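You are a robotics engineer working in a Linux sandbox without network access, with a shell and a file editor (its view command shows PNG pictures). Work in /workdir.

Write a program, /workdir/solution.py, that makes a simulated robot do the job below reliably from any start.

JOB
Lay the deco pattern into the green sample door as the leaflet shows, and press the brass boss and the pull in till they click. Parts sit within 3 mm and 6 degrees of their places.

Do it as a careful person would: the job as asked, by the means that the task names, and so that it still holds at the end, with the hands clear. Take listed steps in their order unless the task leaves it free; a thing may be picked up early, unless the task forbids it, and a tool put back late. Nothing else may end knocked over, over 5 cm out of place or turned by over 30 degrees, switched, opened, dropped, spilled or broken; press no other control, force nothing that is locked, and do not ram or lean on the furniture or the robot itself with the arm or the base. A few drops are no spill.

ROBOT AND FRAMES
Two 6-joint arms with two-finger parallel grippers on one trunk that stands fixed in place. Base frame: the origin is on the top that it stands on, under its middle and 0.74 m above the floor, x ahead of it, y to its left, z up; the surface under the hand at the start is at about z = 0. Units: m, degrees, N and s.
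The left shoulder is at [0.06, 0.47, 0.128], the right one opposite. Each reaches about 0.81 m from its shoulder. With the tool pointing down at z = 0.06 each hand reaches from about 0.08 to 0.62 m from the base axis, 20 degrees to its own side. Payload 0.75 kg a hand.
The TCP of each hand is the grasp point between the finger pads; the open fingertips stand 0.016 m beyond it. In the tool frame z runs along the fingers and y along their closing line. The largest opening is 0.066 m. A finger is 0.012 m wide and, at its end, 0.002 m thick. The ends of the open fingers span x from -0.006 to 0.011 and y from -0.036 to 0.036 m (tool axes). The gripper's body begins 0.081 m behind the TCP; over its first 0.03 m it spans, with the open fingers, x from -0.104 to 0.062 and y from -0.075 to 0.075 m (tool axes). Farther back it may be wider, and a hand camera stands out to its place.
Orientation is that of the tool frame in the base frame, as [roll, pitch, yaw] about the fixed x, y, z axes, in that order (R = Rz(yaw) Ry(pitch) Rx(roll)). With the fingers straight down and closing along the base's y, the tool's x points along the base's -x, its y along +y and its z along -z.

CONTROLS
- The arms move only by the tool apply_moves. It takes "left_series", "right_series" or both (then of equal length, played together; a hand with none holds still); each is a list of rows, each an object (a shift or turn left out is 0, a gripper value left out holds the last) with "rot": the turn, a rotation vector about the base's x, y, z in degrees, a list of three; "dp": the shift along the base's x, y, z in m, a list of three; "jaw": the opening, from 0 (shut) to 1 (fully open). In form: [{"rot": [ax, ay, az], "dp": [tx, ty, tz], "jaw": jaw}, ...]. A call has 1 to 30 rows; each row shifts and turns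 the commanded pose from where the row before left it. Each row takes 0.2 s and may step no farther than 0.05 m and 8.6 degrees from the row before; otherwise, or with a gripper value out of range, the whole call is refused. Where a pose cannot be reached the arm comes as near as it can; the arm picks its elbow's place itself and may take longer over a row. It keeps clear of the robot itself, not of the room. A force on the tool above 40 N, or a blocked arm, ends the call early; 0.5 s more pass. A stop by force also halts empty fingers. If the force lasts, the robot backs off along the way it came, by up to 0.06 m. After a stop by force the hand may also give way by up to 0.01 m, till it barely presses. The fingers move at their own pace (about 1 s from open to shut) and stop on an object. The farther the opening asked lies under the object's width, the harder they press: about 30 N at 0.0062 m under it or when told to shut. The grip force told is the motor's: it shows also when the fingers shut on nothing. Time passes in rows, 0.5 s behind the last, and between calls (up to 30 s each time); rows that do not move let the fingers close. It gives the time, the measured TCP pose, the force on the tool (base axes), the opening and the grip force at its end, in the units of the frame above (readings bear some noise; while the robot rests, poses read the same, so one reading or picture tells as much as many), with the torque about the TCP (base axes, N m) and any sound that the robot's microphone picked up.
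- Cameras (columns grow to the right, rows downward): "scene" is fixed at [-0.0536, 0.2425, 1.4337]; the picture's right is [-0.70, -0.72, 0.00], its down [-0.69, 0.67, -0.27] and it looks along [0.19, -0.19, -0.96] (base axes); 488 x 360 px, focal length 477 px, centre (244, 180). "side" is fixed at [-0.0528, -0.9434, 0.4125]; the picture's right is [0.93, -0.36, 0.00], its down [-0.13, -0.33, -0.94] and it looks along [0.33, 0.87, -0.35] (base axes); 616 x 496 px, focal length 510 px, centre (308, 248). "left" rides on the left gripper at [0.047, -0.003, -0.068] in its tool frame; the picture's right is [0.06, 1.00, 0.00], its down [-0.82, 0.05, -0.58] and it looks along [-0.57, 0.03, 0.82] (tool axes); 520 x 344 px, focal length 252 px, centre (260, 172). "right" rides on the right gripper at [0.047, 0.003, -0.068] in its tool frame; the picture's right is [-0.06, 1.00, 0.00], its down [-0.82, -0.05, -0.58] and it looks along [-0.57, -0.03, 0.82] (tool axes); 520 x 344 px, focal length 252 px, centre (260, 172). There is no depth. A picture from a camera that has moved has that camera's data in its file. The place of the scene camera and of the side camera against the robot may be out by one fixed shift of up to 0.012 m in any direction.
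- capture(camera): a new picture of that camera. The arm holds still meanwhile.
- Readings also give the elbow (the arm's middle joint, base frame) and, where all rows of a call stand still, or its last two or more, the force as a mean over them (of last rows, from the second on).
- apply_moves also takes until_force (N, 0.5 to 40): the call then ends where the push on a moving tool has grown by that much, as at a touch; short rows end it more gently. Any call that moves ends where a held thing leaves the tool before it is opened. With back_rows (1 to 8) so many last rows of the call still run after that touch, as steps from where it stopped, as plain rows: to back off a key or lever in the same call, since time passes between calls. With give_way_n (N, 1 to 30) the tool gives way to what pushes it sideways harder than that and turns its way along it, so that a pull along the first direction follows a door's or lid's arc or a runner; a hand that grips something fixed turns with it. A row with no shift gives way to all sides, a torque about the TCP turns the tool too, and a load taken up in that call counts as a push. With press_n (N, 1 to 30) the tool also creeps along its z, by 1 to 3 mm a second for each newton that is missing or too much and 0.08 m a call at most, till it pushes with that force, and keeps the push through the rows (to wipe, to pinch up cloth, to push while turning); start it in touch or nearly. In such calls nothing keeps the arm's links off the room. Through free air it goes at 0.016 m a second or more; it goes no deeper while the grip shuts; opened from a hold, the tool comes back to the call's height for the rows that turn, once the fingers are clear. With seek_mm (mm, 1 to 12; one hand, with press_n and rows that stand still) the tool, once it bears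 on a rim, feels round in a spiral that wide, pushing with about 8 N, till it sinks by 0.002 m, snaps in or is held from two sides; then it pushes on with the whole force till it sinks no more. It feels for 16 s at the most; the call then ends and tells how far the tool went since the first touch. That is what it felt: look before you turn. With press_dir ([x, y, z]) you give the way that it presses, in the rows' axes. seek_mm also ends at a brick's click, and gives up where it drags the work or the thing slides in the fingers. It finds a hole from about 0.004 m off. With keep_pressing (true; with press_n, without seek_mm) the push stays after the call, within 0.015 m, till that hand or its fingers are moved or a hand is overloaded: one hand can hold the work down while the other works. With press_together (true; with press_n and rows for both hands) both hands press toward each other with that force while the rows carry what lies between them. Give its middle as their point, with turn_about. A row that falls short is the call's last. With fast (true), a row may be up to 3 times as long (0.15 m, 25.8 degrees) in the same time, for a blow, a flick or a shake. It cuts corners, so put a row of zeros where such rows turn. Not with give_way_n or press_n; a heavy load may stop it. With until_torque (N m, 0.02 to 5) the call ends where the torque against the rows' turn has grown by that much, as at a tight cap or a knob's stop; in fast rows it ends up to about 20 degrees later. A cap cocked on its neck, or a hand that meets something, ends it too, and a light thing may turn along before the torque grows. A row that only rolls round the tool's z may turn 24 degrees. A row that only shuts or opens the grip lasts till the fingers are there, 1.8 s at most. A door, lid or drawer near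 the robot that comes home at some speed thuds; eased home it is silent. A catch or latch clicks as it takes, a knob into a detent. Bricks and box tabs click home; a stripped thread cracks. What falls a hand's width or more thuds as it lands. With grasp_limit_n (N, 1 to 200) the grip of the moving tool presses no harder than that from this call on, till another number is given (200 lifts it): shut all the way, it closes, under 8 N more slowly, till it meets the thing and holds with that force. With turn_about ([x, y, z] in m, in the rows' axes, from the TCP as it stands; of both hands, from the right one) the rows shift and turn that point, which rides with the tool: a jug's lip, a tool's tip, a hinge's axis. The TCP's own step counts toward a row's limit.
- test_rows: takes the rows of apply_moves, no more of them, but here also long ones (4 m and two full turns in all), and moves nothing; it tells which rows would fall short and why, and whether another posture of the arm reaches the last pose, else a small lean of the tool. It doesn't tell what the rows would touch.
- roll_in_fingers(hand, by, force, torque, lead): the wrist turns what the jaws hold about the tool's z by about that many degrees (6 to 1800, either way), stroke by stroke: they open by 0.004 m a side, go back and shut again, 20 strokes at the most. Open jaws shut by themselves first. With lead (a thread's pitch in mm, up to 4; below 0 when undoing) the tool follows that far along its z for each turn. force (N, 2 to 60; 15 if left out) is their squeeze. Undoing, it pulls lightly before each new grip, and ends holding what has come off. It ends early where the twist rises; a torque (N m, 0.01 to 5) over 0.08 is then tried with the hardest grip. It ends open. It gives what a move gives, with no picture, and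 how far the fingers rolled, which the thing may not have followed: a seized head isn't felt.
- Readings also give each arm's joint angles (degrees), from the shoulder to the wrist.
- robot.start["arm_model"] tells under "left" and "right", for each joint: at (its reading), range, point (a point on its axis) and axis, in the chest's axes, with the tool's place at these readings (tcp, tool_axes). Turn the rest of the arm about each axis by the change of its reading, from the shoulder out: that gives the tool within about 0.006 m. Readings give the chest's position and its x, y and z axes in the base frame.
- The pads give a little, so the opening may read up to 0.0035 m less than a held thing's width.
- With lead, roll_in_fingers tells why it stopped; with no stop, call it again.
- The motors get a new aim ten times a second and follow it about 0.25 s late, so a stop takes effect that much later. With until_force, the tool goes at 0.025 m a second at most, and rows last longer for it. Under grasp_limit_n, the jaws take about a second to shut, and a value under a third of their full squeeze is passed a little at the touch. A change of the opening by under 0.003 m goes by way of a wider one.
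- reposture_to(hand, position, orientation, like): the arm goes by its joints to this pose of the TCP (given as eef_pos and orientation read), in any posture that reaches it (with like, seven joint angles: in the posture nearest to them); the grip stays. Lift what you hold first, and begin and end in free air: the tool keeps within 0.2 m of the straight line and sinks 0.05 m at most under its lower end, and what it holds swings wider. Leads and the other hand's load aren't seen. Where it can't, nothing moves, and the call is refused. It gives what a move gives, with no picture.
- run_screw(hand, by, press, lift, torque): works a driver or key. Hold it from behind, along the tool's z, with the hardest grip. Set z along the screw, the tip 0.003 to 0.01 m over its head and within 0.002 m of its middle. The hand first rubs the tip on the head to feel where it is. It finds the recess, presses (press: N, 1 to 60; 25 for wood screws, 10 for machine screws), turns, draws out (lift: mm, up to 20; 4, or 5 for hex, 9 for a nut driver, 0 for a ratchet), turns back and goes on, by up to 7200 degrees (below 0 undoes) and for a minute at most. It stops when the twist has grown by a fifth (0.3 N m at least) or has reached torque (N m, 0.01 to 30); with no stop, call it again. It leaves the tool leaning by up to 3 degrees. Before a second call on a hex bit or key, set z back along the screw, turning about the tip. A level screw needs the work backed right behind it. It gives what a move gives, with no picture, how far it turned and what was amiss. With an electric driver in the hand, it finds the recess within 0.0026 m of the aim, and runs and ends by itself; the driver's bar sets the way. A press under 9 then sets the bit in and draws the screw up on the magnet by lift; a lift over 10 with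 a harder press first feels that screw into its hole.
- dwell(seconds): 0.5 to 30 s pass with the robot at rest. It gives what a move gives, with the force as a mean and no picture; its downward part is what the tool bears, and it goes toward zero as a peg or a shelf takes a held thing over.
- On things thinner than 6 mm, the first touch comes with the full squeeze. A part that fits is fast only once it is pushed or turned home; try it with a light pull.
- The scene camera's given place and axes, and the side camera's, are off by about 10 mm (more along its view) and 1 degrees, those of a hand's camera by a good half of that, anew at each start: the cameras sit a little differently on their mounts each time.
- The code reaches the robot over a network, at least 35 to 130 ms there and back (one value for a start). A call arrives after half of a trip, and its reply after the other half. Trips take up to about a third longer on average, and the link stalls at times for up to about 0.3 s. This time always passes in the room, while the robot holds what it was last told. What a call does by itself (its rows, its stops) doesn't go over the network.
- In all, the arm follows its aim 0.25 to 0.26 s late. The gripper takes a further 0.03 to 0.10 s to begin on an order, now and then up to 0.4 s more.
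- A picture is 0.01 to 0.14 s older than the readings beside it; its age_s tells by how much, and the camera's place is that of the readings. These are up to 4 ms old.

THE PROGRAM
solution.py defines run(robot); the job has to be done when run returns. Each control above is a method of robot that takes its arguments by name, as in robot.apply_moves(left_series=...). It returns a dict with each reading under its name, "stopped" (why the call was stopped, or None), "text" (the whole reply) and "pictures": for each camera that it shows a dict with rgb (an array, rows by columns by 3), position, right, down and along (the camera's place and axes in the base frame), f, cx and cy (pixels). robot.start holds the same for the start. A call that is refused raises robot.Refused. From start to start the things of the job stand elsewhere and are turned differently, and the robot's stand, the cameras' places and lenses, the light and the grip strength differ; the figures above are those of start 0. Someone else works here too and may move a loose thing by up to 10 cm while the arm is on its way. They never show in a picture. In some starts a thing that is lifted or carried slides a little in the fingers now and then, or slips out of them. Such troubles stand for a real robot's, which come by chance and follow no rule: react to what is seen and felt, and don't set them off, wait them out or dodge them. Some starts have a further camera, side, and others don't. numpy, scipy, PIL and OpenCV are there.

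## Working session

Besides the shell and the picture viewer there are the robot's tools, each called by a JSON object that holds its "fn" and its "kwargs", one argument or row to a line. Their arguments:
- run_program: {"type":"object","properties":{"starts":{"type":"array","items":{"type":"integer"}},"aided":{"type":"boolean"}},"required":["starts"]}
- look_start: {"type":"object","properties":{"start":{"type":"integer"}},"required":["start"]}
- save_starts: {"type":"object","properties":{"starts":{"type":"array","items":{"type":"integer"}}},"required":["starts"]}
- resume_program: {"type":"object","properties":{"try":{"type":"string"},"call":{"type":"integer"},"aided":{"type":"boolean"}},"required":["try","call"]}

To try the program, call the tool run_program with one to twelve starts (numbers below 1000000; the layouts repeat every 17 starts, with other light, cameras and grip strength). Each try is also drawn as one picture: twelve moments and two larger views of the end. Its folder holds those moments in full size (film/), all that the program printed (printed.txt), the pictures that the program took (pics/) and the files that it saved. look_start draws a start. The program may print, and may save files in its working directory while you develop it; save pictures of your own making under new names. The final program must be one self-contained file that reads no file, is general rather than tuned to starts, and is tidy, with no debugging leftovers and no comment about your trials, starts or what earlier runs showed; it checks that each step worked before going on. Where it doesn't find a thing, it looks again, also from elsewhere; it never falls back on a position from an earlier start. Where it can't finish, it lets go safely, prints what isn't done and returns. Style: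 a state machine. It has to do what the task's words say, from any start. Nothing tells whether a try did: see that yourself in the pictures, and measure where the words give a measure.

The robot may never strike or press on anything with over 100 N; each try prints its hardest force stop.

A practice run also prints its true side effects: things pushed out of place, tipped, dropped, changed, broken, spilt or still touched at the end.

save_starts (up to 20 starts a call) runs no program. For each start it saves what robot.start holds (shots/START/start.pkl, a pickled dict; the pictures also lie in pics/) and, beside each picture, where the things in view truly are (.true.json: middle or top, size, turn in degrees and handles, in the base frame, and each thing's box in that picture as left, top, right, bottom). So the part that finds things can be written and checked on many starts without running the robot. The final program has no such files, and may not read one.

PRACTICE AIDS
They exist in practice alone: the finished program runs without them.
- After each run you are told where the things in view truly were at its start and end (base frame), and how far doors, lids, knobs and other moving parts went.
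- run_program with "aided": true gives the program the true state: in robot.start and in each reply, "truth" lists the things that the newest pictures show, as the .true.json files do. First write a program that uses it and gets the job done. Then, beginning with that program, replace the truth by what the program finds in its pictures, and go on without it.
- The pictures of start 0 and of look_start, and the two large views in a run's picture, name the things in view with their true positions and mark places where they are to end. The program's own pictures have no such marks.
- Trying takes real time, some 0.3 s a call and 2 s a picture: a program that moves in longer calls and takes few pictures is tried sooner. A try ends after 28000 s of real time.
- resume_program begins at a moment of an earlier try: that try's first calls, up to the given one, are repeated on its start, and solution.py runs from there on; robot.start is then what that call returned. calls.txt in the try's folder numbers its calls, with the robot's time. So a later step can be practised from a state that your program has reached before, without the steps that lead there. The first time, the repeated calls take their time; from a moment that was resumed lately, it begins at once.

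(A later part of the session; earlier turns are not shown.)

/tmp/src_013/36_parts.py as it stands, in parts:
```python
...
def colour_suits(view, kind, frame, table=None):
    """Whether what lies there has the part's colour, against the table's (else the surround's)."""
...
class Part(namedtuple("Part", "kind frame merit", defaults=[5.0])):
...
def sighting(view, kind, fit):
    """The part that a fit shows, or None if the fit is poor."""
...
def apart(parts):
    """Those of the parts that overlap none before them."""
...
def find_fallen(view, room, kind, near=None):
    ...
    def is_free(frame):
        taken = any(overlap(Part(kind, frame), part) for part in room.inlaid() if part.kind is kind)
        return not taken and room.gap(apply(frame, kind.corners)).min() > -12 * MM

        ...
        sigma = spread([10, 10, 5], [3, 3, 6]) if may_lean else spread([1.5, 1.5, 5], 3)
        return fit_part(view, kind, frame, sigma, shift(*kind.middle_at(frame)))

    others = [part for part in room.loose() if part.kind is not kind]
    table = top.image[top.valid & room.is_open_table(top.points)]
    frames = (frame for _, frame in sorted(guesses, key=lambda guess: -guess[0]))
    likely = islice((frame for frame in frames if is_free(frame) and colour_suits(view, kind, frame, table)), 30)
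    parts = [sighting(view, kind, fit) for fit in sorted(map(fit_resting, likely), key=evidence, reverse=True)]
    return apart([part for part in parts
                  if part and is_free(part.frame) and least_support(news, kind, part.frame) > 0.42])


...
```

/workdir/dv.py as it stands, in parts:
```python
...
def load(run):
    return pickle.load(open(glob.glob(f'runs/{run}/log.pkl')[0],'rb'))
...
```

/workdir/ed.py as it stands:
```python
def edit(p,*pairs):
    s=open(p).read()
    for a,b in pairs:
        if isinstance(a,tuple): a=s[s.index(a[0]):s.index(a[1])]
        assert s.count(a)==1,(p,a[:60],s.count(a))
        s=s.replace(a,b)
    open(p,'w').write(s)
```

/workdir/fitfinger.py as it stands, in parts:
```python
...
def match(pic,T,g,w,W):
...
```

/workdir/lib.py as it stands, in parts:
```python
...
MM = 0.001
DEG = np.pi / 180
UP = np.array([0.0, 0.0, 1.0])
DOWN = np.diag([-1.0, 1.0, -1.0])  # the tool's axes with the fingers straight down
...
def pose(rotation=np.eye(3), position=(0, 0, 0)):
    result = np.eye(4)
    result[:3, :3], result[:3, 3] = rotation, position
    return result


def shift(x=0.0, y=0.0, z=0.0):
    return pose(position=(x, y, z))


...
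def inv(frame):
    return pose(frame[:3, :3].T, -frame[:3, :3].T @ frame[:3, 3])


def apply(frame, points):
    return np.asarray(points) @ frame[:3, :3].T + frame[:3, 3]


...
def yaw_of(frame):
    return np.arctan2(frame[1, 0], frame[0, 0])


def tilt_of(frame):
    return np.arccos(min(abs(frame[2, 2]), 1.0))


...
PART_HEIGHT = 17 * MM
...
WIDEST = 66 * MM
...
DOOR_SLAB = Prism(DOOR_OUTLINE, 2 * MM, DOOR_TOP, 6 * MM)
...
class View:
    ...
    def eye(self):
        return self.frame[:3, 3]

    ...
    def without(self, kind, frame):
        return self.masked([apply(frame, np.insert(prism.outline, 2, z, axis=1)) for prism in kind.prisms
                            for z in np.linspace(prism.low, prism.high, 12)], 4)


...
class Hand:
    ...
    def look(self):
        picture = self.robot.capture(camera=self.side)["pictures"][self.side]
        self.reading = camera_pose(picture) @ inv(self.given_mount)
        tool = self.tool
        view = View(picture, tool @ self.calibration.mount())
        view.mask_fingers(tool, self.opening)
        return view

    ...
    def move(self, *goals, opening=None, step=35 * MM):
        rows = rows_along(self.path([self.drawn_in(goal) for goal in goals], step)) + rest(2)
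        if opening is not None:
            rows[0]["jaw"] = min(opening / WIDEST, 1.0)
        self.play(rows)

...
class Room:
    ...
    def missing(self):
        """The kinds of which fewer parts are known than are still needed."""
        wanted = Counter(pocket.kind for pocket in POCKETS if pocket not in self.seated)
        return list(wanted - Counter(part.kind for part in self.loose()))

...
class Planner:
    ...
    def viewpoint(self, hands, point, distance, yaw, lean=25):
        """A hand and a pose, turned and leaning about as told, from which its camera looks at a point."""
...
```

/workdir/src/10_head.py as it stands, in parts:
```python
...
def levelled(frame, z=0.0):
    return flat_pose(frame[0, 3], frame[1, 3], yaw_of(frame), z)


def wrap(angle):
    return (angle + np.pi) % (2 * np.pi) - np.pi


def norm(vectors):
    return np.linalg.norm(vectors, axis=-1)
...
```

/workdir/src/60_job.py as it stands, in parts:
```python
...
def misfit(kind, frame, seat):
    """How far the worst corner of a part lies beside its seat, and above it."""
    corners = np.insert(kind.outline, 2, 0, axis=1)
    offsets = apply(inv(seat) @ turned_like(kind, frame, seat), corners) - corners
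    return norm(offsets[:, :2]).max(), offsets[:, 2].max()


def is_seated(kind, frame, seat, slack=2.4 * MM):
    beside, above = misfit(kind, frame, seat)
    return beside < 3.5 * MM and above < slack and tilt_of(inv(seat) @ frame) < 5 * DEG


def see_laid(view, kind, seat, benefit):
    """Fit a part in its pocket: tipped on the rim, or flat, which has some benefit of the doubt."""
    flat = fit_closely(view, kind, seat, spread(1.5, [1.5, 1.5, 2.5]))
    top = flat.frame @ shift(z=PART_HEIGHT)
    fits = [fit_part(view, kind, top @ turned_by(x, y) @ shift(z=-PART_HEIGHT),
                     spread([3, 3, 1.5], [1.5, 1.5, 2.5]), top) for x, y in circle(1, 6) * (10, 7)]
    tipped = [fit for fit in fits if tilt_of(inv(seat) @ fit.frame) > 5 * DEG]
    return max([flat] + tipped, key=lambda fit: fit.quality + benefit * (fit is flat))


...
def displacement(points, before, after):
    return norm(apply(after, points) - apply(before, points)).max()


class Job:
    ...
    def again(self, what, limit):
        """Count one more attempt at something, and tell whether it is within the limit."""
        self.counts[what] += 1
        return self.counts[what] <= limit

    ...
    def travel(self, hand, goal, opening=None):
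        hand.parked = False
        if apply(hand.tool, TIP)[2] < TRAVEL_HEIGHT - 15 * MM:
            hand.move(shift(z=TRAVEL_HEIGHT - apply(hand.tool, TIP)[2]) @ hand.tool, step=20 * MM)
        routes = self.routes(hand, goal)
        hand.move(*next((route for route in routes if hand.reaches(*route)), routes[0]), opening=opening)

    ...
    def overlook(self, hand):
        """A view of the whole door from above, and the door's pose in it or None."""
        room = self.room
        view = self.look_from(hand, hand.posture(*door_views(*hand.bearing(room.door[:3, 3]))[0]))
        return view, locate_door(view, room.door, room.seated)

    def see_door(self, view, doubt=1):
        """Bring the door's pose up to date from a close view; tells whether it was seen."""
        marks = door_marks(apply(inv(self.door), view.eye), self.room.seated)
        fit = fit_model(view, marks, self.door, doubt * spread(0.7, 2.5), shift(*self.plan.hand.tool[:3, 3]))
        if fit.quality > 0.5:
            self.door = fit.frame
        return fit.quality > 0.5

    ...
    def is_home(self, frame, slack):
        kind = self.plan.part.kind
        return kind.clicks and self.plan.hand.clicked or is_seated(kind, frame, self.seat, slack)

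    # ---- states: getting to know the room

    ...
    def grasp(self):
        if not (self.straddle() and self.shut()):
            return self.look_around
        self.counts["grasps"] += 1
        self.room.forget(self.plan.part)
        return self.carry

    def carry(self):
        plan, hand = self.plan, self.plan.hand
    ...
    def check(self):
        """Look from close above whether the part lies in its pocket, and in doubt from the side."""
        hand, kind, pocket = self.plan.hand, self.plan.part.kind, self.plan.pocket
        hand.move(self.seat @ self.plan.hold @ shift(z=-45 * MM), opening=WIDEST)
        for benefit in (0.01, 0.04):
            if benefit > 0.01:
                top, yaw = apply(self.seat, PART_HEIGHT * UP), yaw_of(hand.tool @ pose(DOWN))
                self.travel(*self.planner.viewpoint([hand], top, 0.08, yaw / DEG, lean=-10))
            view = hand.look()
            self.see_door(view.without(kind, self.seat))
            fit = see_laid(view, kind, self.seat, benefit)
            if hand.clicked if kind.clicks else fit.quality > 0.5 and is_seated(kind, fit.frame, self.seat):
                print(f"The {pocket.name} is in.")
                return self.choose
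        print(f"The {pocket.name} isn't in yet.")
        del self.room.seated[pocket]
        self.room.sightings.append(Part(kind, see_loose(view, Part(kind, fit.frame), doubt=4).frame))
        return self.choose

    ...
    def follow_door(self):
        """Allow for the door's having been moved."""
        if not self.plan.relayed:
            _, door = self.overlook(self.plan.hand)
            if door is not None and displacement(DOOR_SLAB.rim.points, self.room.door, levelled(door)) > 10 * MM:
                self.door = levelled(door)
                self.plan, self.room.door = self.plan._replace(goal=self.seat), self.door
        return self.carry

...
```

```bash
cd /workdir; python - <<'E'
from ed import edit
edit('src/60_job.py',
(("def is_seated(","def see_laid("),'''def flaw(kind, frame, seat):
    """How badly a part seems to sit: up to 1, errors of sight can account for it."""
    beside, above = misfit(kind, frame, seat)
    return max(beside / (3.2 * MM), above / (2.4 * MM), tilt_of(inv(seat) @ frame) / (1.8 * DEG))


'''),
('''        kind = self.plan.part.kind
        return kind.clicks and self.plan.hand.clicked or is_seated(kind, frame, self.seat, slack)
''','''        kind = self.plan.part.kind
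        beside, above = misfit(kind, frame, self.seat)
        return kind.clicks and self.plan.hand.clicked or beside < 3.5 * MM and above < slack
'''),
(("        hand.move(self.seat @ self.plan.hold @ shift(z=-45 * MM), opening=WIDEST)","        del self.room.seated[pocket]"),'''        hand.move(self.seat @ self.plan.hold @ shift(z=-45 * MM), opening=WIDEST)
        for aslant in (False, True):
            if aslant:
                top, yaw = apply(self.seat, PART_HEIGHT * UP), yaw_of(hand.tool @ pose(DOWN))
                self.travel(*self.planner.viewpoint([hand], top, 0.08, yaw / DEG, lean=-10))
            view = hand.look()
            self.see_door(view.without(kind, self.seat))
            fit = see_laid(view, kind, self.seat, 0.04 if aslant else 0.01)
            limit = 1 + 0.25 * self.counts["misses", pocket] if aslant else 0.7
            if hand.clicked if kind.clicks else fit.quality > 0.5 and flaw(kind, fit.frame, self.seat) < limit:
                print(f"The {pocket.name} is in.")
                return self.choose
        print(f"The {pocket.name} isn't in yet.")
        self.counts["misses", pocket] += 1
'''))
E
./build.sh; python - <<'E'
import pickle,numpy as np
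R=pickle.load(open('/tmp/t46.pkl','rb'))
fl=lambda r:max(r[6]/3.2,r[7]/2.4,r[5]/1.8)
for i,lim in((0,.7),(1,1)):
    G=[fl(r) for r in R if r[2]==i and r[-1]==0 and r[-2]<.026];B=[fl(r) for r in R if r[2]==i and r[-2]>.026]
    print(i,np.mean(np.array(G)>=lim),len(G),np.sort(B)[:4].round(2),len(B))
E
grep -n "[=]====" runs/015_start17/notes.txt | cut -c1-170 | head -30; grep -c '  ? ' runs/01[35]_*/notes.txt | tr '\n' ' '
```

```text
0 0.1646090534979424 243 [1.06 1.06 1.5  1.62] 34
1 0.0 34 [1.17 1.22 1.38 1.38] 33
7:===== left round brass boss -> round brass boss (middle) cost 2.3 at (432, 71, 13, 'tilt 0', 0.08) lean -20 sway 0  polar [-1.27  0.52  0.1   0.22]
30:===== right gold half ring -> gold half ring (right) cost 2.0 at (486, -243, 9, 'tilt 0', 0.42) lean 0 sway 0  polar [1.03 0.39 0.11 2.4 ]
51:===== left gold half ring -> gold half ring (left) cost 2.5 at (95, 188, 9, 'tilt 0', 0.42) lean 20 sway 0  polar [-1.31  0.51  0.1  -2.12]
71:===== left long teal arc -> long teal arc (near) cost 2.6 at (533, 232, 9, 'tilt 0', 0.34) lean -10 sway 0  polar [-1.35  0.52  0.11 -0.42]
93:===== right long teal arc -> long teal arc (far) cost 5.0 at (97, -315, 8, 'tilt 0', 0.58) lean 0 sway 15  polar [0.93 0.46 0.11 0.45]
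115:===== right long cream arc -> long cream arc (right) cost 1.3 at (538, -372, 8, 'tilt 0', 0.4) lean 0 sway 0  polar [ 1.03  0.35  0.11 -1.23]
141:===== left long cream arc -> long cream arc (left) cost 1.5 at (407, 355, 9, 'tilt 0', 0.36) lean 0 sway 0  polar [-1.22  0.51  0.11  1.41]
162:===== right short green arc -> short green arc (near right) cost 1.3 at (295, -347, 9, 'tilt 0', 0.37) lean 0 sway 0  polar [1.15 0.28 0.11 1.11]
184:===== left short green arc -> short green arc (near left) cost 1.4 at (299, 186, 9, 'tilt 0', 0.28) lean 0 sway 0  polar [-1.31  0.45  0.11 -0.95]
208:===== left short green arc -> short green arc (far left) cost 1.3 at (201, 315, 9, 'tilt 0', 0.42) lean 0 sway 0  polar [-1.02  0.51  0.11  0.14]
228:===== right short green arc -> short green arc (far right) cost 1.5 at (215, -354, 9, 'tilt 0', 0.41) lean 10 sway 0  polar [0.77 0.41 0.11 0.11]
248:===== left orange diamond -> orange diamond (left) cost 1.3 at (194, 159, 8, 'tilt 0', 0.24) lean 0 sway 0  polar [-1.15  0.47  0.11  0.61]
285:===== right orange diamond -> orange diamond (right) cost 1.3 at (353, -501, 8, 'tilt 0', 0.25) lean 0 sway 0  polar [ 0.91  0.31  0.11 -0.37]
306:===== right brass tab pull -> brass tab pull (far edge) cost 0.6 at (471, -70, 14, 'tilt 0', 0.1) lean -10 sway 0  polar [0.76 0.42 0.12 0.81]
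runs/013_start10/notes.txt:0 runs/013_start16/notes.txt:2 runs/013_start17/notes.txt:20 runs/013_start20/notes.txt:4 runs/013_start29/notes.txt:0 runs/013_start30/notes.txt:2 runs/013_start31/notes.txt:0 runs/013_start32/notes.txt:8 runs/013_start35/notes.txt:34 runs/013_start36/notes.txt:8 runs/013_start5/notes.txt:4 runs/013_start7/notes.txt:0 runs/015_start17/notes.txt:0 runs/015_start200/notes.txt:0 runs/015_start201/notes.txt:0 runs/015_start202/notes.txt:0 runs/015_start203/notes.txt:0 runs/015_start204/notes.txt:0 runs/015_start205/notes.txt:0 runs/015_start206/notes.txt:0 runs/015_start207/notes.txt:0 runs/015_start208/notes.txt:0 runs/015_start30/notes.txt:0 runs/015_start35/notes.txt:0 
```

```bash
cd /workdir; awk 'length>110{print FILENAME":"FNR": "length": "$0}' src/*.py; python -m pyflakes lib.py 2>&1 | head; python - <<'E'
import re,ast
s=open('lib.py').read()
names=set()
for n in ast.walk(ast.parse(s)):
    if isinstance(n,(ast.FunctionDef,ast.ClassDef)):names.add(n.name)
    if isinstance(n,ast.Name) and isinstance(n.ctx,ast.Store):names.add(n.id)
    if isinstance(n,ast.Attribute) and isinstance(n.ctx,ast.Store):names.add(n.attr)
    if isinstance(n,ast.alias):names.add(n.asname or n.name)
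print([n for n in names if len(re.findall(r'\b'+n+r'\b',s))<2])
E
wc lib.py
```

```text
src/36_parts.py:133: 112:         return view.eye + (points - view.eye) * (base + 12 * MM - view.eye[2]) / (points[..., 2:] - view.eye[2])
src/36_parts.py:186: 113:     likely = islice((frame for frame in frames if is_free(frame) and colour_suits(view, kind, frame, table)), 30)
src/36_parts.py:187: 111:     parts = [sighting(view, kind, fit) for fit in sorted(map(fit_resting, likely), key=evidence, reverse=True)]
src/60_job.py:380: 117:             if step[0].kind in room.missing() and self.again(("searches", number), 3) and self.counts["surveys"] < 6:
src/60_job.py:555: 111:             if hand.clicked if kind.clicks else fit.quality > 0.5 and flaw(kind, fit.frame, self.seat) < limit:
src/60_job.py:590: 113:             if door is not None and displacement(DOOR_SLAB.rim.points, self.room.door, levelled(door)) > 10 * MM:
python3.13: No module named pyflakes
['wrap', '__len__', '__getitem__']
  2196  12797 105328 lib.py
```

```bash
cd /workdir; python - <<'E'
from ed import edit
edit('src/10_head.py',('''def wrap(angle):
    return (angle + np.pi) % (2 * np.pi) - np.pi


''',''))
edit('src/36_parts.py',
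('''        return view.eye + (points - view.eye) * (base + 12 * MM - view.eye[2]) / (points[..., 2:] - view.eye[2])
''','''        rays = points - view.eye
        return view.eye + rays * (base + 12 * MM - view.eye[2]) / rays[..., 2:]
'''),
(("    likely = islice(","    return apart([part for part in parts\n"),'''    likely = (frame for frame in frames if is_free(frame) and colour_suits(view, kind, frame, table))
    fits = sorted(map(fit_resting, islice(likely, 30)), key=evidence, reverse=True)
    parts = [sighting(view, kind, fit) for fit in fits]
'''))
edit('src/60_job.py',
('''            if step[0].kind in room.missing() and self.again(("searches", number), 3) and self.counts["surveys"] < 6:
''','''            lost = step[0].kind in room.missing()
            if lost and self.again(("searches", number), 3) and self.counts["surveys"] < 6:
'''),
('''            if hand.clicked if kind.clicks else fit.quality > 0.5 and flaw(kind, fit.frame, self.seat) < limit:
''','''            sits_well = fit.quality > 0.5 and flaw(kind, fit.frame, self.seat) < limit
            if hand.clicked if kind.clicks else sits_well:
'''),
(("        if not self.plan.relayed:\n            _, door","        return self.carry\n\n    def inspect"),'''        room = self.room
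        door = None if self.plan.relayed else self.overlook(self.plan.hand)[1]
        if door is not None and displacement(DOOR_SLAB.rim.points, room.door, levelled(door)) > 10 * MM:
            self.door = levelled(door)
            self.plan, room.door = self.plan._replace(goal=self.seat), self.door
'''))
E
./mk.sh
```

```text
(no output)
```

{"fn": "run_program", "kwargs": {
  "starts": [300,301,302,303,304,305,306,307,308,309,310,311],
  "aided": true
}}

```text
start 300: the program ran to its end; ended at 836 s after 562 calls; force stops 0; side effects: none; picture: runs/016_start300/film.png
truly, at the start (base frame, m): gold half ring middle [0.12, 0.339, 0.009], turned -176.0 degrees; gold half ring middle [0.256, -0.418, 0.009], turned -81.0 degrees; long teal arc middle [0.186, -0.238, 0.009], turned -134.0 degrees; long teal arc middle [0.438, 0.367, 0.009], turned -179.0 degrees; long cream arc middle [0.468, 0.239, 0.009], turned 107.0 degrees; long cream arc middle [0.479, -0.143, 0.009], turned 126.0 degrees; short green arc middle [0.466, 0.072, 0.009], turned 83.0 degrees; short green arc middle [0.175, 0.575, 0.009], turned -69.0 degrees; short green arc middle [0.509, -0.304, 0.009], turned -50.0 degrees; short green arc middle [0.065, -0.31, 0.009], turned -4.0 degrees; orange diamond middle [0.347, 0.459, 0.009], turned -112.0 degrees; orange diamond middle [0.311, -0.21, 0.009], turned -24.0 degrees; round brass boss middle [0.252, 0.312, 0.011], turned -91.0 degrees; brass tab pull middle [0.072, -0.161, 0.015], turned 143.0 degrees
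truly, at the end (base frame, m): gold half ring middle [0.249, 0.091, 0.025], turned 0.0 degrees; gold half ring middle [0.25, 0.029, 0.025], turned -180.0 degrees; long teal arc middle [0.325, 0.059, 0.025], turned -90.0 degrees; long teal arc middle [0.175, 0.061, 0.025], turned 90.0 degrees; long cream arc middle [0.249, 0.135, 0.025], turned 0.0 degrees; long cream arc middle [0.25, -0.016, 0.025], turned 180.0 degrees; short green arc middle [0.168, 0.187, 0.025], turned -136.0 degrees; short green arc middle [0.331, 0.187, 0.025], turned 135.0 degrees; short green arc middle [0.331, -0.067, 0.025], turned 46.0 degrees; short green arc middle [0.168, -0.067, 0.025], turned -45.0 degrees; orange diamond middle [0.249, 0.195, 0.025], turned -90.0 degrees; orange diamond middle [0.25, -0.076, 0.025], turned -89.0 degrees; round brass boss middle [0.25, 0.06, 0.027], turned -120.0 degrees; brass tab pull middle [0.363, 0.008, 0.031], turned 90.0 degrees; right-hand model door middle [0.324, -0.89, 0.042], turned -90.0 degrees
The pattern is complete.

start 301: the program ran to its end; ended at 976 s after 619 calls; force stops 0; side effects: none; picture: runs/016_start301/film.png
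truly, at the start (base frame, m): gold half ring middle [0.475, 0.29, 0.009], turned -11.0 degrees; gold half ring middle [0.227, -0.458, 0.009], turned 5.0 degrees; long teal arc middle [0.162, -0.229, 0.009], turned 141.0 degrees; long teal arc middle [0.33, 0.369, 0.009], turned 103.0 degrees; long cream arc middle [0.065, 0.213, 0.009], turned -83.0 degrees; long cream arc middle [0.475, -0.231, 0.009], turned -78.0 degrees; short green arc middle [0.5, 0.03, 0.009], turned -3.0 degrees; short green arc middle [0.156, 0.307, 0.009], turned 171.0 degrees; short green arc middle [0.376, -0.226, 0.009], turned 12.0 degrees; short green arc middle [0.253, -0.367, 0.009], turned -63.0 degrees; orange diamond middle [0.612, 0.299, 0.009], turned 76.0 degrees; orange diamond middle [0.403, -0.32, 0.009], turned 90.0 degrees; round brass boss middle [0.279, 0.234, 0.011], turned 6.0 degrees; brass tab pull middle [0.513, -0.063, 0.015], turned 77.0 degrees; sample door middle [0.3, 0.01, 0.012], turned -90.0 degrees; leaflet middle [0.682, -0.034, 0.133], turned -92.0 degrees
truly, at the end (base frame, m): gold half ring middle [0.299, 0.041, 0.025], turned 1.0 degrees; gold half ring middle [0.3, -0.021, 0.025], turned -180.0 degrees; long teal arc middle [0.225, 0.009, 0.025], turned 90.0 degrees; long teal arc middle [0.374, 0.011, 0.025], turned -90.0 degrees; long cream arc middle [0.299, 0.086, 0.025], turned 0.0 degrees; long cream arc middle [0.3, -0.066, 0.025], turned -180.0 degrees; short green arc middle [0.218, 0.137, 0.025], turned -135.0 degrees; short green arc middle [0.381, 0.137, 0.025], turned 134.0 degrees; short green arc middle [0.381, -0.117, 0.025], turned 45.0 degrees; short green arc middle [0.218, -0.117, 0.025], turned -45.0 degrees; orange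 diamond middle [0.299, 0.145, 0.025], turned 90.0 degrees; orange diamond middle [0.3, -0.126, 0.025], turned 90.0 degrees; round brass boss middle [0.3, 0.01, 0.027], turned -13.0 degrees; brass tab pull middle [0.413, -0.042, 0.031], turned 90.0 degrees; right-hand model door middle [0.374, -0.94, 0.042], turned -90.0 degrees
The pattern is complete.

start 302: the program ran to its end; ended at 843 s after 557 calls; force stops 0; side effects: none; picture: runs/016_start302/film.png
truly, at the start (base frame, m): gold half ring middle [0.254, 0.273, 0.009], turned -81.0 degrees; gold half ring middle [0.422, -0.317, 0.009], turned -85.0 degrees; long teal arc middle [0.072, -0.265, 0.009], turned 135.0 degrees; long teal arc middle [0.44, 0.311, 0.009], turned 90.0 degrees; long cream arc middle [0.606, 0.291, 0.009], turned 123.0 degrees; long cream arc middle [0.525, -0.324, 0.009], turned 142.0 degrees; short green arc middle [0.496, 0.15, 0.009], turned 69.0 degrees; short green arc middle [0.02, 0.126, 0.009], turned -172.0 degrees; short green arc middle [0.508, -0.027, 0.009], turned -171.0 degrees; short green arc middle [0.24, -0.326, 0.009], turned -25.0 degrees; orange diamond middle [0.349, 0.325, 0.009], turned -17.0 degrees; orange diamond middle [0.228, -0.408, 0.009], turned 124.0 degrees; round brass boss middle [0.258, 0.373, 0.011], turned 44.0 degrees; brass tab pull middle [0.33, -0.52, 0.015], turned -66.0 degrees; sample door middle [0.3, 0.01, 0.012], turned -90.0 degrees; leaflet middle [0.698, -0.04, 0.133], turned -95.0 degrees
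truly, at the end (base frame, m): gold half ring middle [0.299, 0.041, 0.025], turned 0.0 degrees; gold half ring middle [0.3, -0.021, 0.025], turned -180.0 degrees; long teal arc middle [0.225, 0.009, 0.025], turned 90.0 degrees; long teal arc middle [0.375, 0.009, 0.025], turned -90.0 degrees; long cream arc middle [0.3, 0.085, 0.025], turned 0.0 degrees; long cream arc middle [0.299, -0.066, 0.025], turned 180.0 degrees; short green arc middle [0.381, 0.137, 0.025], turned 135.0 degrees; short green arc middle [0.218, 0.137, 0.025], turned -135.0 degrees; short green arc middle [0.218, -0.117, 0.025], turned -45.0 degrees; short green arc middle [0.381, -0.117, 0.025], turned 45.0 degrees; orange diamond middle [0.299, 0.145, 0.025], turned -90.0 degrees; orange diamond middle [0.299, -0.125, 0.025], turned 90.0 degrees; round brass boss middle [0.3, 0.01, 0.027], turned 45.0 degrees; brass tab pull middle [0.413, -0.042, 0.031], turned 90.0 degrees; right-hand model door middle [0.374, -0.94, 0.042], turned -90.0 degrees
The pattern is complete.

start 303: the program ran to its end; ended at 1046 s after 669 calls; force stops 0; side effects: none; picture: runs/016_start303/film.png
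truly, at the start (base frame, m): gold half ring middle [0.538, 0.397, 0.009], turned 93.0 degrees; gold half ring middle [0.537, -0.436, 0.009], turned 79.0 degrees; long teal arc middle [0.261, -0.41, 0.009], turned -75.0 degrees; long teal arc middle [0.258, 0.42, 0.009], turned -165.0 degrees; long cream arc middle [0.353, 0.311, 0.009], turned 86.0 degrees; long cream arc middle [0.375, -0.434, 0.009], turned -14.0 degrees; short green arc middle [0.239, 0.197, 0.009], turned 141.0 degrees; short green arc middle [0.524, 0.267, 0.009], turned 24.0 degrees; short green arc middle [0.509, -0.058, 0.009], turned 170.0 degrees; short green arc middle [0.393, -0.53, 0.009], turned 95.0 degrees; orange diamond middle [0.505, 0.074, 0.009], turned 119.0 degrees; orange diamond middle [0.497, -0.231, 0.009], turned -119.0 degrees; round brass boss middle [0.423, 0.19, 0.011], turned -89.0 degrees; brass tab pull middle [0.464, -0.34, 0.015], turned -84.0 degrees; sample door middle [0.3, -0.09, 0.012], turned -90.0 degrees; leaflet middle [0.697, -0.146, 0.133], turned -90.0 degrees
truly, at the end (base frame, m): gold half ring middle [0.3, -0.059, 0.025], turned 0.0 degrees; gold half ring middle [0.299, -0.121, 0.025], turned -180.0 degrees; long teal arc middle [0.374, -0.09, 0.025], turned -90.0 degrees; long teal arc middle [0.224, -0.089, 0.025], turned 90.0 degrees; long cream arc middle [0.299, -0.014, 0.025], turned 0.0 degrees; long cream arc middle [0.3, -0.165, 0.025], turned -180.0 degrees; short green arc middle [0.381, 0.037, 0.025], turned 136.0 degrees; short green arc middle [0.218, 0.037, 0.025], turned -134.0 degrees; short green arc middle [0.38, -0.217, 0.025], turned 45.0 degrees; short green arc middle [0.218, -0.217, 0.025], turned -45.0 degrees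; orange diamond middle [0.299, 0.046, 0.025], turned 90.0 degrees; orange diamond middle [0.3, -0.225, 0.025], turned -90.0 degrees; round brass boss middle [0.299, -0.09, 0.027], turned -119.0 degrees; brass tab pull middle [0.413, -0.142, 0.031], turned -90.0 degrees
The pattern is complete.

start 304: the program ran to its end; ended at 918 s after 581 calls; force stops 0; side effects: none; picture: runs/016_start304/film.png
truly, at the start (base frame, m): gold half ring middle [0.518, 0.046, 0.009], turned -65.0 degrees; gold half ring middle [0.418, -0.45, 0.009], turned -76.0 degrees; long teal arc middle [0.14, -0.259, 0.009], turned -9.0 degrees; long teal arc middle [0.536, 0.341, 0.009], turned 68.0 degrees; long cream arc middle [0.349, 0.312, 0.009], turned -55.0 degrees; long cream arc middle [0.34, -0.317, 0.009], turned 89.0 degrees; short green arc middle [0.162, 0.274, 0.009], turned 48.0 degrees; short green arc middle [0.395, 0.441, 0.009], turned 131.0 degrees; short green arc middle [0.519, -0.395, 0.009], turned 119.0 degrees; short green arc middle [0.318, -0.495, 0.009], turned 127.0 degrees; orange diamond middle [0.221, 0.448, 0.009], turned 12.0 degrees; orange diamond middle [0.244, -0.409, 0.009], turned 111.0 degrees; round brass boss middle [0.304, 0.218, 0.011], turned -91.0 degrees; brass tab pull middle [0.443, -0.286, 0.015], turned 99.0 degrees; sample door middle [0.3, 0.01, 0.012], turned -90.0 degrees; leaflet middle [0.703, 0.063, 0.133], turned -91.0 degrees
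truly, at the end (base frame, m): gold half ring middle [0.3, 0.041, 0.025], turned 0.0 degrees; gold half ring middle [0.301, -0.02, 0.025], turned -180.0 degrees; long teal arc middle [0.225, 0.01, 0.025], turned 91.0 degrees; long teal arc middle [0.375, 0.01, 0.025], turned -90.0 degrees; long cream arc middle [0.299, 0.086, 0.025], turned 0.0 degrees; long cream arc middle [0.3, -0.065, 0.025], turned -180.0 degrees; short green arc middle [0.218, 0.137, 0.025], turned -135.0 degrees; short green arc middle [0.381, 0.137, 0.025], turned 134.0 degrees; short green arc middle [0.381, -0.117, 0.025], turned 45.0 degrees; short green arc middle [0.219, -0.117, 0.025], turned -45.0 degrees; orange diamond middle [0.299, 0.145, 0.025], turned 90.0 degrees; orange diamond middle [0.299, -0.125, 0.025], turned 90.0 degrees; round brass boss middle [0.3, 0.01, 0.027], turned -63.0 degrees; brass tab pull middle [0.414, -0.042, 0.031], turned 90.0 degrees; right-hand model door middle [0.374, -0.94, 0.042], turned -90.0 degrees
The pattern is complete.

start 305: the program ran to its end; ended at 845 s after 555 calls; force stops 0; side effects: none; picture: runs/016_start305/film.png
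truly, at the start (base frame, m): gold half ring middle [0.155, 0.187, 0.009], turned 161.0 degrees; gold half ring middle [0.513, -0.586, 0.009], turned -2.0 degrees; long teal arc middle [0.28, -0.359, 0.009], turned 37.0 degrees; long teal arc middle [0.533, 0.188, 0.009], turned -105.0 degrees; long cream arc middle [0.508, -0.111, 0.009], turned 71.0 degrees; long cream arc middle [0.534, -0.423, 0.009], turned 170.0 degrees; short green arc middle [0.396, 0.363, 0.009], turned -84.0 degrees; short green arc middle [0.329, 0.228, 0.009], turned 169.0 degrees; short green arc middle [0.364, -0.588, 0.009], turned 139.0 degrees; short green arc middle [0.591, -0.294, 0.009], turned 73.0 degrees; orange diamond middle [0.109, 0.33, 0.009], turned -43.0 degrees; orange diamond middle [0.406, -0.45, 0.009], turned 149.0 degrees; round brass boss middle [0.465, 0.439, 0.011], turned -172.0 degrees; brass tab pull middle [0.516, -0.234, 0.015], turned 11.0 degrees; leaflet middle [0.69, -0.011, 0.133], turned -88.0 degrees
truly, at the end (base frame, m): gold half ring middle [0.299, -0.06, 0.025], turned 0.0 degrees; gold half ring middle [0.3, -0.121, 0.025], turned -180.0 degrees; long teal arc middle [0.375, -0.091, 0.025], turned -90.0 degrees; long teal arc middle [0.225, -0.089, 0.025], turned 90.0 degrees; long cream arc middle [0.3, -0.015, 0.025], turned -1.0 degrees; long cream arc middle [0.299, -0.166, 0.025], turned 180.0 degrees; short green arc middle [0.218, 0.037, 0.025], turned -135.0 degrees; short green arc middle [0.381, 0.037, 0.025], turned 135.0 degrees; short green arc middle [0.218, -0.217, 0.025], turned -45.0 degrees; short green arc middle [0.381, -0.217, 0.025], turned 45.0 degrees; orange diamond middle [0.3, 0.046, 0.025], turned -90.0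 degrees; orange diamond middle [0.299, -0.225, 0.025], turned 90.0 degrees; round brass boss middle [0.3, -0.09, 0.027], turned 127.0 degrees; brass tab pull middle [0.413, -0.142, 0.031], turned 90.0 degrees
The pattern is complete.

start 306: the program ran to its end; ended at 885 s after 573 calls; force stops 0; side effects: none; picture: runs/016_start306/film.png
truly, at the start (base frame, m): gold half ring middle [0.094, 0.189, 0.009], turned 156.0 degrees; gold half ring middle [0.485, -0.242, 0.009], turned 73.0 degrees; long teal arc middle [0.097, -0.315, 0.009], turned 176.0 degrees; long teal arc middle [0.533, 0.232, 0.009], turned 34.0 degrees; long cream arc middle [0.405, 0.355, 0.009], turned 67.0 degrees; long cream arc middle [0.536, -0.371, 0.009], turned 173.0 degrees; short green arc middle [0.298, 0.187, 0.009], turned 29.0 degrees; short green arc middle [0.201, 0.312, 0.009], turned -152.0 degrees; short green arc middle [0.293, -0.347, 0.009], turned -94.0 degrees; short green arc middle [0.214, -0.354, 0.009], turned 103.0 degrees; orange diamond middle [0.192, 0.16, 0.009], turned -175.0 degrees; orange diamond middle [0.351, -0.5, 0.009], turned -90.0 degrees; round brass boss middle [0.432, 0.072, 0.011], turned -72.0 degrees; brass tab pull middle [0.471, -0.071, 0.015], turned -2.0 degrees; sample door middle [0.25, -0.09, 0.012], turned -90.0 degrees; leaflet middle [0.652, -0.083, 0.133], turned -88.0 degrees
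truly, at the end (base frame, m): gold half ring middle [0.25, -0.059, 0.025], turned 1.0 degrees; gold half ring middle [0.25, -0.121, 0.025], turned -180.0 degrees; long teal arc middle [0.325, -0.091, 0.025], turned -90.0 degrees; long teal arc middle [0.175, -0.09, 0.025], turned 90.0 degrees; long cream arc middle [0.25, -0.015, 0.025], turned 1.0 degrees; long cream arc middle [0.25, -0.166, 0.025], turned 180.0 degrees; short green arc middle [0.168, 0.037, 0.025], turned -135.0 degrees; short green arc middle [0.331, 0.037, 0.025], turned 135.0 degrees; short green arc middle [0.169, -0.217, 0.025], turned -46.0 degrees; short green arc middle [0.331, -0.217, 0.025], turned 45.0 degrees; orange diamond middle [0.249, 0.045, 0.025], turned -90.0 degrees; orange diamond middle [0.25, -0.226, 0.025], turned -90.0 degrees; round brass boss middle [0.25, -0.09, 0.027], turned -71.0 degrees; brass tab pull middle [0.363, -0.142, 0.031], turned 90.0 degrees
The pattern is complete.

start 307: the program ran to its end; ended at 830 s after 551 calls; force stops 0; side effects: none; picture: runs/016_start307/film.png
truly, at the start (base frame, m): gold half ring middle [0.081, 0.134, 0.009], turned -156.0 degrees; gold half ring middle [0.566, -0.217, 0.009], turned 30.0 degrees; long teal arc middle [0.25, -0.288, 0.009], turned -157.0 degrees; long teal arc middle [0.445, 0.484, 0.009], turned -163.0 degrees; long cream arc middle [0.364, 0.283, 0.009], turned 93.0 degrees; long cream arc middle [0.497, -0.013, 0.009], turned -117.0 degrees; short green arc middle [0.476, 0.18, 0.009], turned -124.0 degrees; short green arc middle [0.236, 0.396, 0.009], turned -79.0 degrees; short green arc middle [0.443, -0.231, 0.009], turned 156.0 degrees; short green arc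 middle [0.362, -0.398, 0.009], turned 74.0 degrees; orange diamond middle [0.056, 0.246, 0.009], turned -170.0 degrees; orange diamond middle [0.515, -0.348, 0.009], turned -176.0 degrees; round brass boss middle [0.414, 0.41, 0.011], turned -180.0 degrees; brass tab pull middle [0.478, -0.166, 0.015], turned -89.0 degrees; sample door middle [0.3, 0.01, 0.012], turned -90.0 degrees
truly, at the end (base frame, m): gold half ring middle [0.299, 0.041, 0.025], turned 0.0 degrees; gold half ring middle [0.3, -0.021, 0.025], turned -180.0 degrees; long teal arc middle [0.375, 0.009, 0.025], turned -90.0 degrees; long teal arc middle [0.225, 0.01, 0.025], turned 90.0 degrees; long cream arc middle [0.299, 0.085, 0.025], turned 0.0 degrees; long cream arc middle [0.3, -0.064, 0.025], turned 180.0 degrees; short green arc middle [0.381, 0.136, 0.025], turned 135.0 degrees; short green arc middle [0.218, 0.137, 0.025], turned -135.0 degrees; short green arc middle [0.219, -0.117, 0.025], turned -46.0 degrees; short green arc middle [0.381, -0.117, 0.025], turned 46.0 degrees; orange diamond middle [0.299, 0.145, 0.025], turned -90.0 degrees; orange diamond middle [0.299, -0.125, 0.025], turned -90.0 degrees; round brass boss middle [0.3, 0.01, 0.027], turned 151.0 degrees; brass tab pull middle [0.413, -0.042, 0.031], turned -90.0 degrees
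The pattern is complete.

start 308: the program ran to its end; ended at 817 s after 539 calls; force stops 0; side effects: none; picture: runs/016_start308/film.png
truly, at the start (base frame, m): gold half ring middle [0.518, 0.349, 0.009], turned 70.0 degrees; gold half ring middle [0.466, -0.472, 0.009], turned -90.0 degrees; long teal arc middle [0.551, -0.383, 0.009], turned 2.0 degrees; long teal arc middle [0.219, 0.464, 0.009], turned -114.0 degrees; long cream arc middle [0.311, 0.359, 0.009], turned 4.0 degrees; long cream arc middle [0.455, -0.215, 0.009], turned -39.0 degrees; short green arc middle [0.355, 0.22, 0.009], turned 111.0 degrees; short green arc middle [0.089, 0.28, 0.009], turned 118.0 degrees; short green arc middle [0.065, -0.314, 0.009], turned -9.0 degrees; short green arc middle [0.2, -0.331, 0.009], turned -178.0 degrees; orange diamond middle [0.01, 0.145, 0.009], turned -58.0 degrees; orange diamond middle [0.283, -0.401, 0.009], turned 141.0 degrees; round brass boss middle [0.458, -0.013, 0.011], turned 69.0 degrees; brass tab pull middle [0.337, -0.32, 0.015], turned 71.0 degrees; sample door middle [0.25, -0.04, 0.012], turned -90.0 degrees; leaflet middle [0.646, -0.096, 0.133], turned -87.0 degrees
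truly, at the end (base frame, m): gold half ring middle [0.249, -0.009, 0.025], turned 1.0 degrees; gold half ring middle [0.25, -0.071, 0.025], turned -180.0 degrees; long teal arc middle [0.175, -0.041, 0.025], turned 90.0 degrees; long teal arc middle [0.325, -0.039, 0.025], turned -90.0 degrees; long cream arc middle [0.249, 0.035, 0.025], turned 0.0 degrees; long cream arc middle [0.25, -0.116, 0.025], turned 180.0 degrees; short green arc middle [0.331, 0.087, 0.025], turned 135.0 degrees; short green arc middle [0.168, 0.087, 0.025], turned -135.0 degrees; short green arc middle [0.331, -0.167, 0.025], turned 45.0 degrees; short green arc middle [0.169, -0.167, 0.025], turned -45.0 degrees; orange diamond middle [0.249, 0.095, 0.025], turned 90.0 degrees; orange diamond middle [0.25, -0.176, 0.025], turned 90.0 degrees; round brass boss middle [0.25, -0.04, 0.027], turned 69.0 degrees; brass tab pull middle [0.363, -0.092, 0.031], turned 90.0 degrees
The pattern is complete.

start 309: the program ran to its end; ended at 856 s after 563 calls; force stops 0; side effects: none; picture: runs/016_start309/film.png
truly, at the start (base frame, m): gold half ring middle [0.493, 0.276, 0.009], turned 180.0 degrees; gold half ring middle [0.538, -0.378, 0.009], turned 19.0 degrees; long teal arc middle [0.055, -0.175, 0.009], turned 61.0 degrees; long teal arc middle [0.374, 0.293, 0.009], turned -97.0 degrees; long cream arc middle [0.525, 0.117, 0.009], turned -76.0 degrees; long cream arc middle [0.348, -0.249, 0.009], turned -60.0 degrees; short green arc middle [0.465, 0.515, 0.009], turned 85.0 degrees; short green arc middle [0.127, 0.286, 0.009], turned 140.0 degrees; short green arc middle [0.353, -0.422, 0.009], turned 14.0 degrees; short green arc middle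 [0.478, -0.258, 0.009], turned 91.0 degrees; orange diamond middle [0.194, 0.409, 0.009], turned -50.0 degrees; orange diamond middle [0.223, -0.435, 0.009], turned -42.0 degrees; round brass boss middle [0.494, -0.014, 0.011], turned -26.0 degrees; brass tab pull middle [0.551, 0.008, 0.015], turned 9.0 degrees; sample door middle [0.3, 0.01, 0.012], turned -90.0 degrees; leaflet middle [0.687, 0.063, 0.133], turned -91.0 degrees
truly, at the end (base frame, m): gold half ring middle [0.3, 0.04, 0.025], turned 0.0 degrees; gold half ring middle [0.3, -0.021, 0.025], turned -179.0 degrees; long teal arc middle [0.225, 0.009, 0.025], turned 90.0 degrees; long teal arc middle [0.375, 0.011, 0.025], turned -90.0 degrees; long cream arc middle [0.3, 0.085, 0.025], turned 0.0 degrees; long cream arc middle [0.3, -0.065, 0.025], turned 180.0 degrees; short green arc middle [0.218, 0.137, 0.025], turned -135.0 degrees; short green arc middle [0.381, 0.137, 0.025], turned 135.0 degrees; short green arc middle [0.218, -0.117, 0.025], turned -45.0 degrees; short green arc middle [0.381, -0.117, 0.025], turned 45.0 degrees; orange diamond middle [0.3, 0.145, 0.025], turned -90.0 degrees; orange diamond middle [0.299, -0.125, 0.025], turned -90.0 degrees; round brass boss middle [0.3, 0.01, 0.027], turned -26.0 degrees; brass tab pull middle [0.413, -0.042, 0.031], turned 90.0 degrees
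The pattern is complete.

start 310: the program ran to its end; ended at 987 s after 638 calls; force stops 0; side effects: none; picture: runs/016_start310/film.png
truly, at the start (base frame, m): gold half ring middle [0.058, 0.261, 0.009], turned 93.0 degrees; gold half ring middle [0.268, -0.442, 0.009], turned -19.0 degrees; long teal arc middle [0.319, -0.269, 0.009], turned -52.0 degrees; long teal arc middle [0.544, 0.379, 0.009], turned 101.0 degrees; long cream arc middle [0.331, 0.316, 0.009], turned 100.0 degrees; long cream arc middle [0.506, -0.084, 0.009], turned -60.0 degrees; short green arc middle [0.159, 0.31, 0.009], turned 78.0 degrees; short green arc middle [0.315, 0.475, 0.009], turned -42.0 degrees; short green arc middle [0.167, -0.285, 0.009], turned 123.0 degrees; short green arc middle [0.5, -0.238, 0.009], turned 102.0 degrees; orange diamond middle [0.466, 0.372, 0.009], turned 57.0 degrees; orange diamond middle [0.418, -0.287, 0.009], turned 41.0 degrees; round brass boss middle [0.403, 0.254, 0.011], turned -20.0 degrees; brass tab pull middle [0.514, -0.362, 0.015], turned 177.0 degrees; right-hand model door middle [0.374, -0.94, 0.042], turned -90.0 degrees; left-hand model door middle [0.454, -0.975, 0.042], turned -90.0 degrees
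truly, at the end (base frame, m): gold half ring middle [0.3, 0.041, 0.025], turned 0.0 degrees; gold half ring middle [0.3, -0.021, 0.025], turned -179.0 degrees; long teal arc middle [0.224, 0.01, 0.025], turned 90.0 degrees; long teal arc middle [0.375, 0.011, 0.025], turned -90.0 degrees; long cream arc middle [0.3, 0.085, 0.025], turned 0.0 degrees; long cream arc middle [0.299, -0.065, 0.025], turned 180.0 degrees; short green arc middle [0.381, 0.137, 0.025], turned 135.0 degrees; short green arc middle [0.218, 0.137, 0.025], turned -135.0 degrees; short green arc middle [0.218, -0.117, 0.025], turned -45.0 degrees; short green arc middle [0.382, -0.117, 0.025], turned 45.0 degrees; orange diamond middle [0.299, 0.145, 0.025], turned 90.0 degrees; orange diamond middle [0.3, -0.125, 0.025], turned 90.0 degrees; round brass boss middle [0.3, 0.01, 0.027], turned -80.0 degrees; brass tab pull middle [0.413, -0.042, 0.031], turned -90.0 degrees
The pattern is complete.

start 311: the program ran to its end; ended at 1082 s after 684 calls; force stops 0; side effects: none; picture: runs/016_start311/film.png
truly, at the start (base frame, m): gold half ring middle [0.19, 0.277, 0.009], turned 84.0 degrees; gold half ring middle [0.325, -0.248, 0.009], turned 121.0 degrees; long teal arc middle [0.057, -0.227, 0.009], turned 122.0 degrees; long teal arc middle [0.618, 0.303, 0.009], turned -126.0 degrees; long cream arc middle [0.332, 0.303, 0.009], turned -97.0 degrees; long cream arc middle [0.433, -0.268, 0.009], turned -97.0 degrees; short green arc middle [0.514, 0.05, 0.009], turned -120.0 degrees; short green arc middle [0.42, 0.292, 0.009], turned -88.0 degrees; short green arc middle [0.213, -0.511, 0.009], turned 18.0 degrees; short green arc middle [0.115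, -0.358, 0.009], turned 178.0 degrees; orange diamond middle [0.406, 0.491, 0.009], turned -161.0 degrees; orange diamond middle [0.537, -0.5, 0.009], turned 118.0 degrees; round brass boss middle [0.12, 0.313, 0.011], turned -93.0 degrees; brass tab pull middle [0.584, -0.276, 0.015], turned -148.0 degrees; sample door middle [0.3, 0.01, 0.012], turned -90.0 degrees; leaflet middle [0.702, -0.022, 0.133], turned -87.0 degrees
truly, at the end (base frame, m): gold half ring middle [0.3, 0.041, 0.025], turned 0.0 degrees; gold half ring middle [0.3, -0.021, 0.025], turned 180.0 degrees; long teal arc middle [0.225, 0.009, 0.025], turned 90.0 degrees; long teal arc middle [0.374, 0.01, 0.025], turned -90.0 degrees; long cream arc middle [0.299, 0.085, 0.025], turned 1.0 degrees; long cream arc middle [0.299, -0.065, 0.025], turned 180.0 degrees; short green arc middle [0.218, 0.137, 0.025], turned -135.0 degrees; short green arc middle [0.381, 0.137, 0.025], turned 135.0 degrees; short green arc middle [0.219, -0.116, 0.025], turned -45.0 degrees; short green arc middle [0.381, -0.117, 0.025], turned 44.0 degrees; orange diamond middle [0.299, 0.145, 0.025], turned 90.0 degrees; orange diamond middle [0.3, -0.126, 0.025], turned 90.0 degrees; round brass boss middle [0.3, 0.01, 0.027], turned -63.0 degrees; brass tab pull middle [0.413, -0.042, 0.031], turned 89.0 degrees
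The pattern is complete.
```

```bash
cd /workdir; cat > summ3.py <<'E'
import sys,glob,re
for f in sorted(glob.glob(f'runs/{sys.argv[1]}_*/notes.txt')):
    L=open(f).read().split('\n');o=[];cur='';n=0;ins=[]
    for l in L:
        if l.startswith('====='):
            cur=l.split('->')[1].split('cost')[0].strip()
            if 'RELAY' in l or 'TURN' in l:o.append(cur+(' RELAY' if 'RELAY' in l else ' TURN'))
        if l.startswith('>>') and ' is in.' not in l and 'complete' not in l:o.append(cur+': '+l[3:90])
        if l.startswith('   ?'):o.append('?')
        if 'shut False' in l:o.append(cur+' shutF')
        if l.startswith('['):
            if n>9:o.append(f'{cur} {st} {n} pics')
            n=0;st=l.split(']')[0][1:]
            if st in('put_back','survey','follow_door') and cur:o.append(st)
        elif re.match(r'  p\d+ (rel|loose)',l):n+=1
    t=[l for l in L if l.startswith('[')][-1]
    print(f[5:-10],t,'wig',sum('wiggled' in l for l in L),o)
E
python summ3.py 016; python summ3.py 015 | cut -c1-400 | grep -v start20
```

```text
016_start300 [finish] call 560 t=829 cpu=184 wig 1 ['?', '?', '?', '?']
016_start301 [finish] call 617 t=969 cpu=255 wig 2 ['round brass boss (middle): Trouble: stopped in row 13 (left hand): the held thing left the tool; the commanded pos', 'round brass boss (middle): The round brass boss has slipped out.', 'round brass boss (middle): Looking for the round brass boss.', 'long teal arc (near): Trouble: stopped in row 1 (left hand): the held thing left the tool; the commanded pose', 'long teal arc (near): The long teal arc has slipped out.', 'long teal arc (near): Looking for the long teal arc.', 'long teal arc (near): Looking for the long teal arc.']
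016_start302 [finish] call 555 t=836 cpu=178 wig 2 []
016_start303 [finish] call 667 t=1040 cpu=243 wig 6 ['long cream arc (left): Trouble: stopped in row 6 (left hand): the held thing left the tool; the commanded pose', 'long cream arc (left): The long cream arc has slipped out.', 'long cream arc (left): Looking for the long cream arc.', 'short green arc (near left): Looking for the short green arc.', "brass tab pull (far edge): The short green arc (far right) isn't in yet.", "short green arc (far right): The short green arc (far right) isn't in yet."]
016_start304 [finish] call 579 t=911 cpu=182 wig 7 ['short green arc (near left) insert 13 pics', 'brass tab pull (far edge) insert 10 pics']
016_start305 [finish] call 553 t=838 cpu=175 wig 2 ['long cream arc (left) grasp 10 pics']
016_start306 [finish] call 571 t=878 cpu=202 wig 3 ["long cream arc (left): Trouble: the part isn't where it was in the fingers", 'follow_door', "long cream arc (left): Trouble: the part isn't where it was in the fingers", 'follow_door', 'short green arc (near left): Looking for the short green arc.']
016_start307 [finish] call 549 t=822 cpu=173 wig 5 ['brass tab pull (far edge) insert 13 pics']
016_start308 [finish] call 537 t=810 cpu=176 wig 3 []
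016_start309 [finish] call 561 t=849 cpu=180 wig 2 []
016_start310 [finish] call 636 t=981 cpu=222 wig 6 ['long cream arc (right) grasp 11 pics', 'long cream arc (right): Looking for the long cream arc.', 'long cream arc (right) TURN']
016_start311 [finish] call 682 t=1075 cpu=256 wig 5 ['short green arc (near right): Looking for the short green arc.', 'short green arc (near left): Trouble: stopped in row 1 (right hand): the held thing left the tool; the commanded pos', 'short green arc (near left): The short green arc has slipped out.', 'short green arc (near left): Looking for the short green arc.', 'brass tab pull (far edge): Trouble: stopped in row 8 (right hand): the held thing left the tool; the commanded pos', 'brass tab pull (far edge): The brass tab pull has slipped out.', 'brass tab pull (far edge): Looking for the brass tab pull.', 'brass tab pull (far edge) TURN']
015_start17 [finish] call 589 t=871 cpu=161 wig 7 ['orange diamond (left) insert 16 pics', 'brass tab pull (far edge) grasp 10 pics']
015_start30 [finish] call 548 t=791 cpu=151 wig 4 []
015_start35 [finish] call 554 t=835 cpu=145 wig 6 ['brass tab pull (far edge) insert 14 pics']
```

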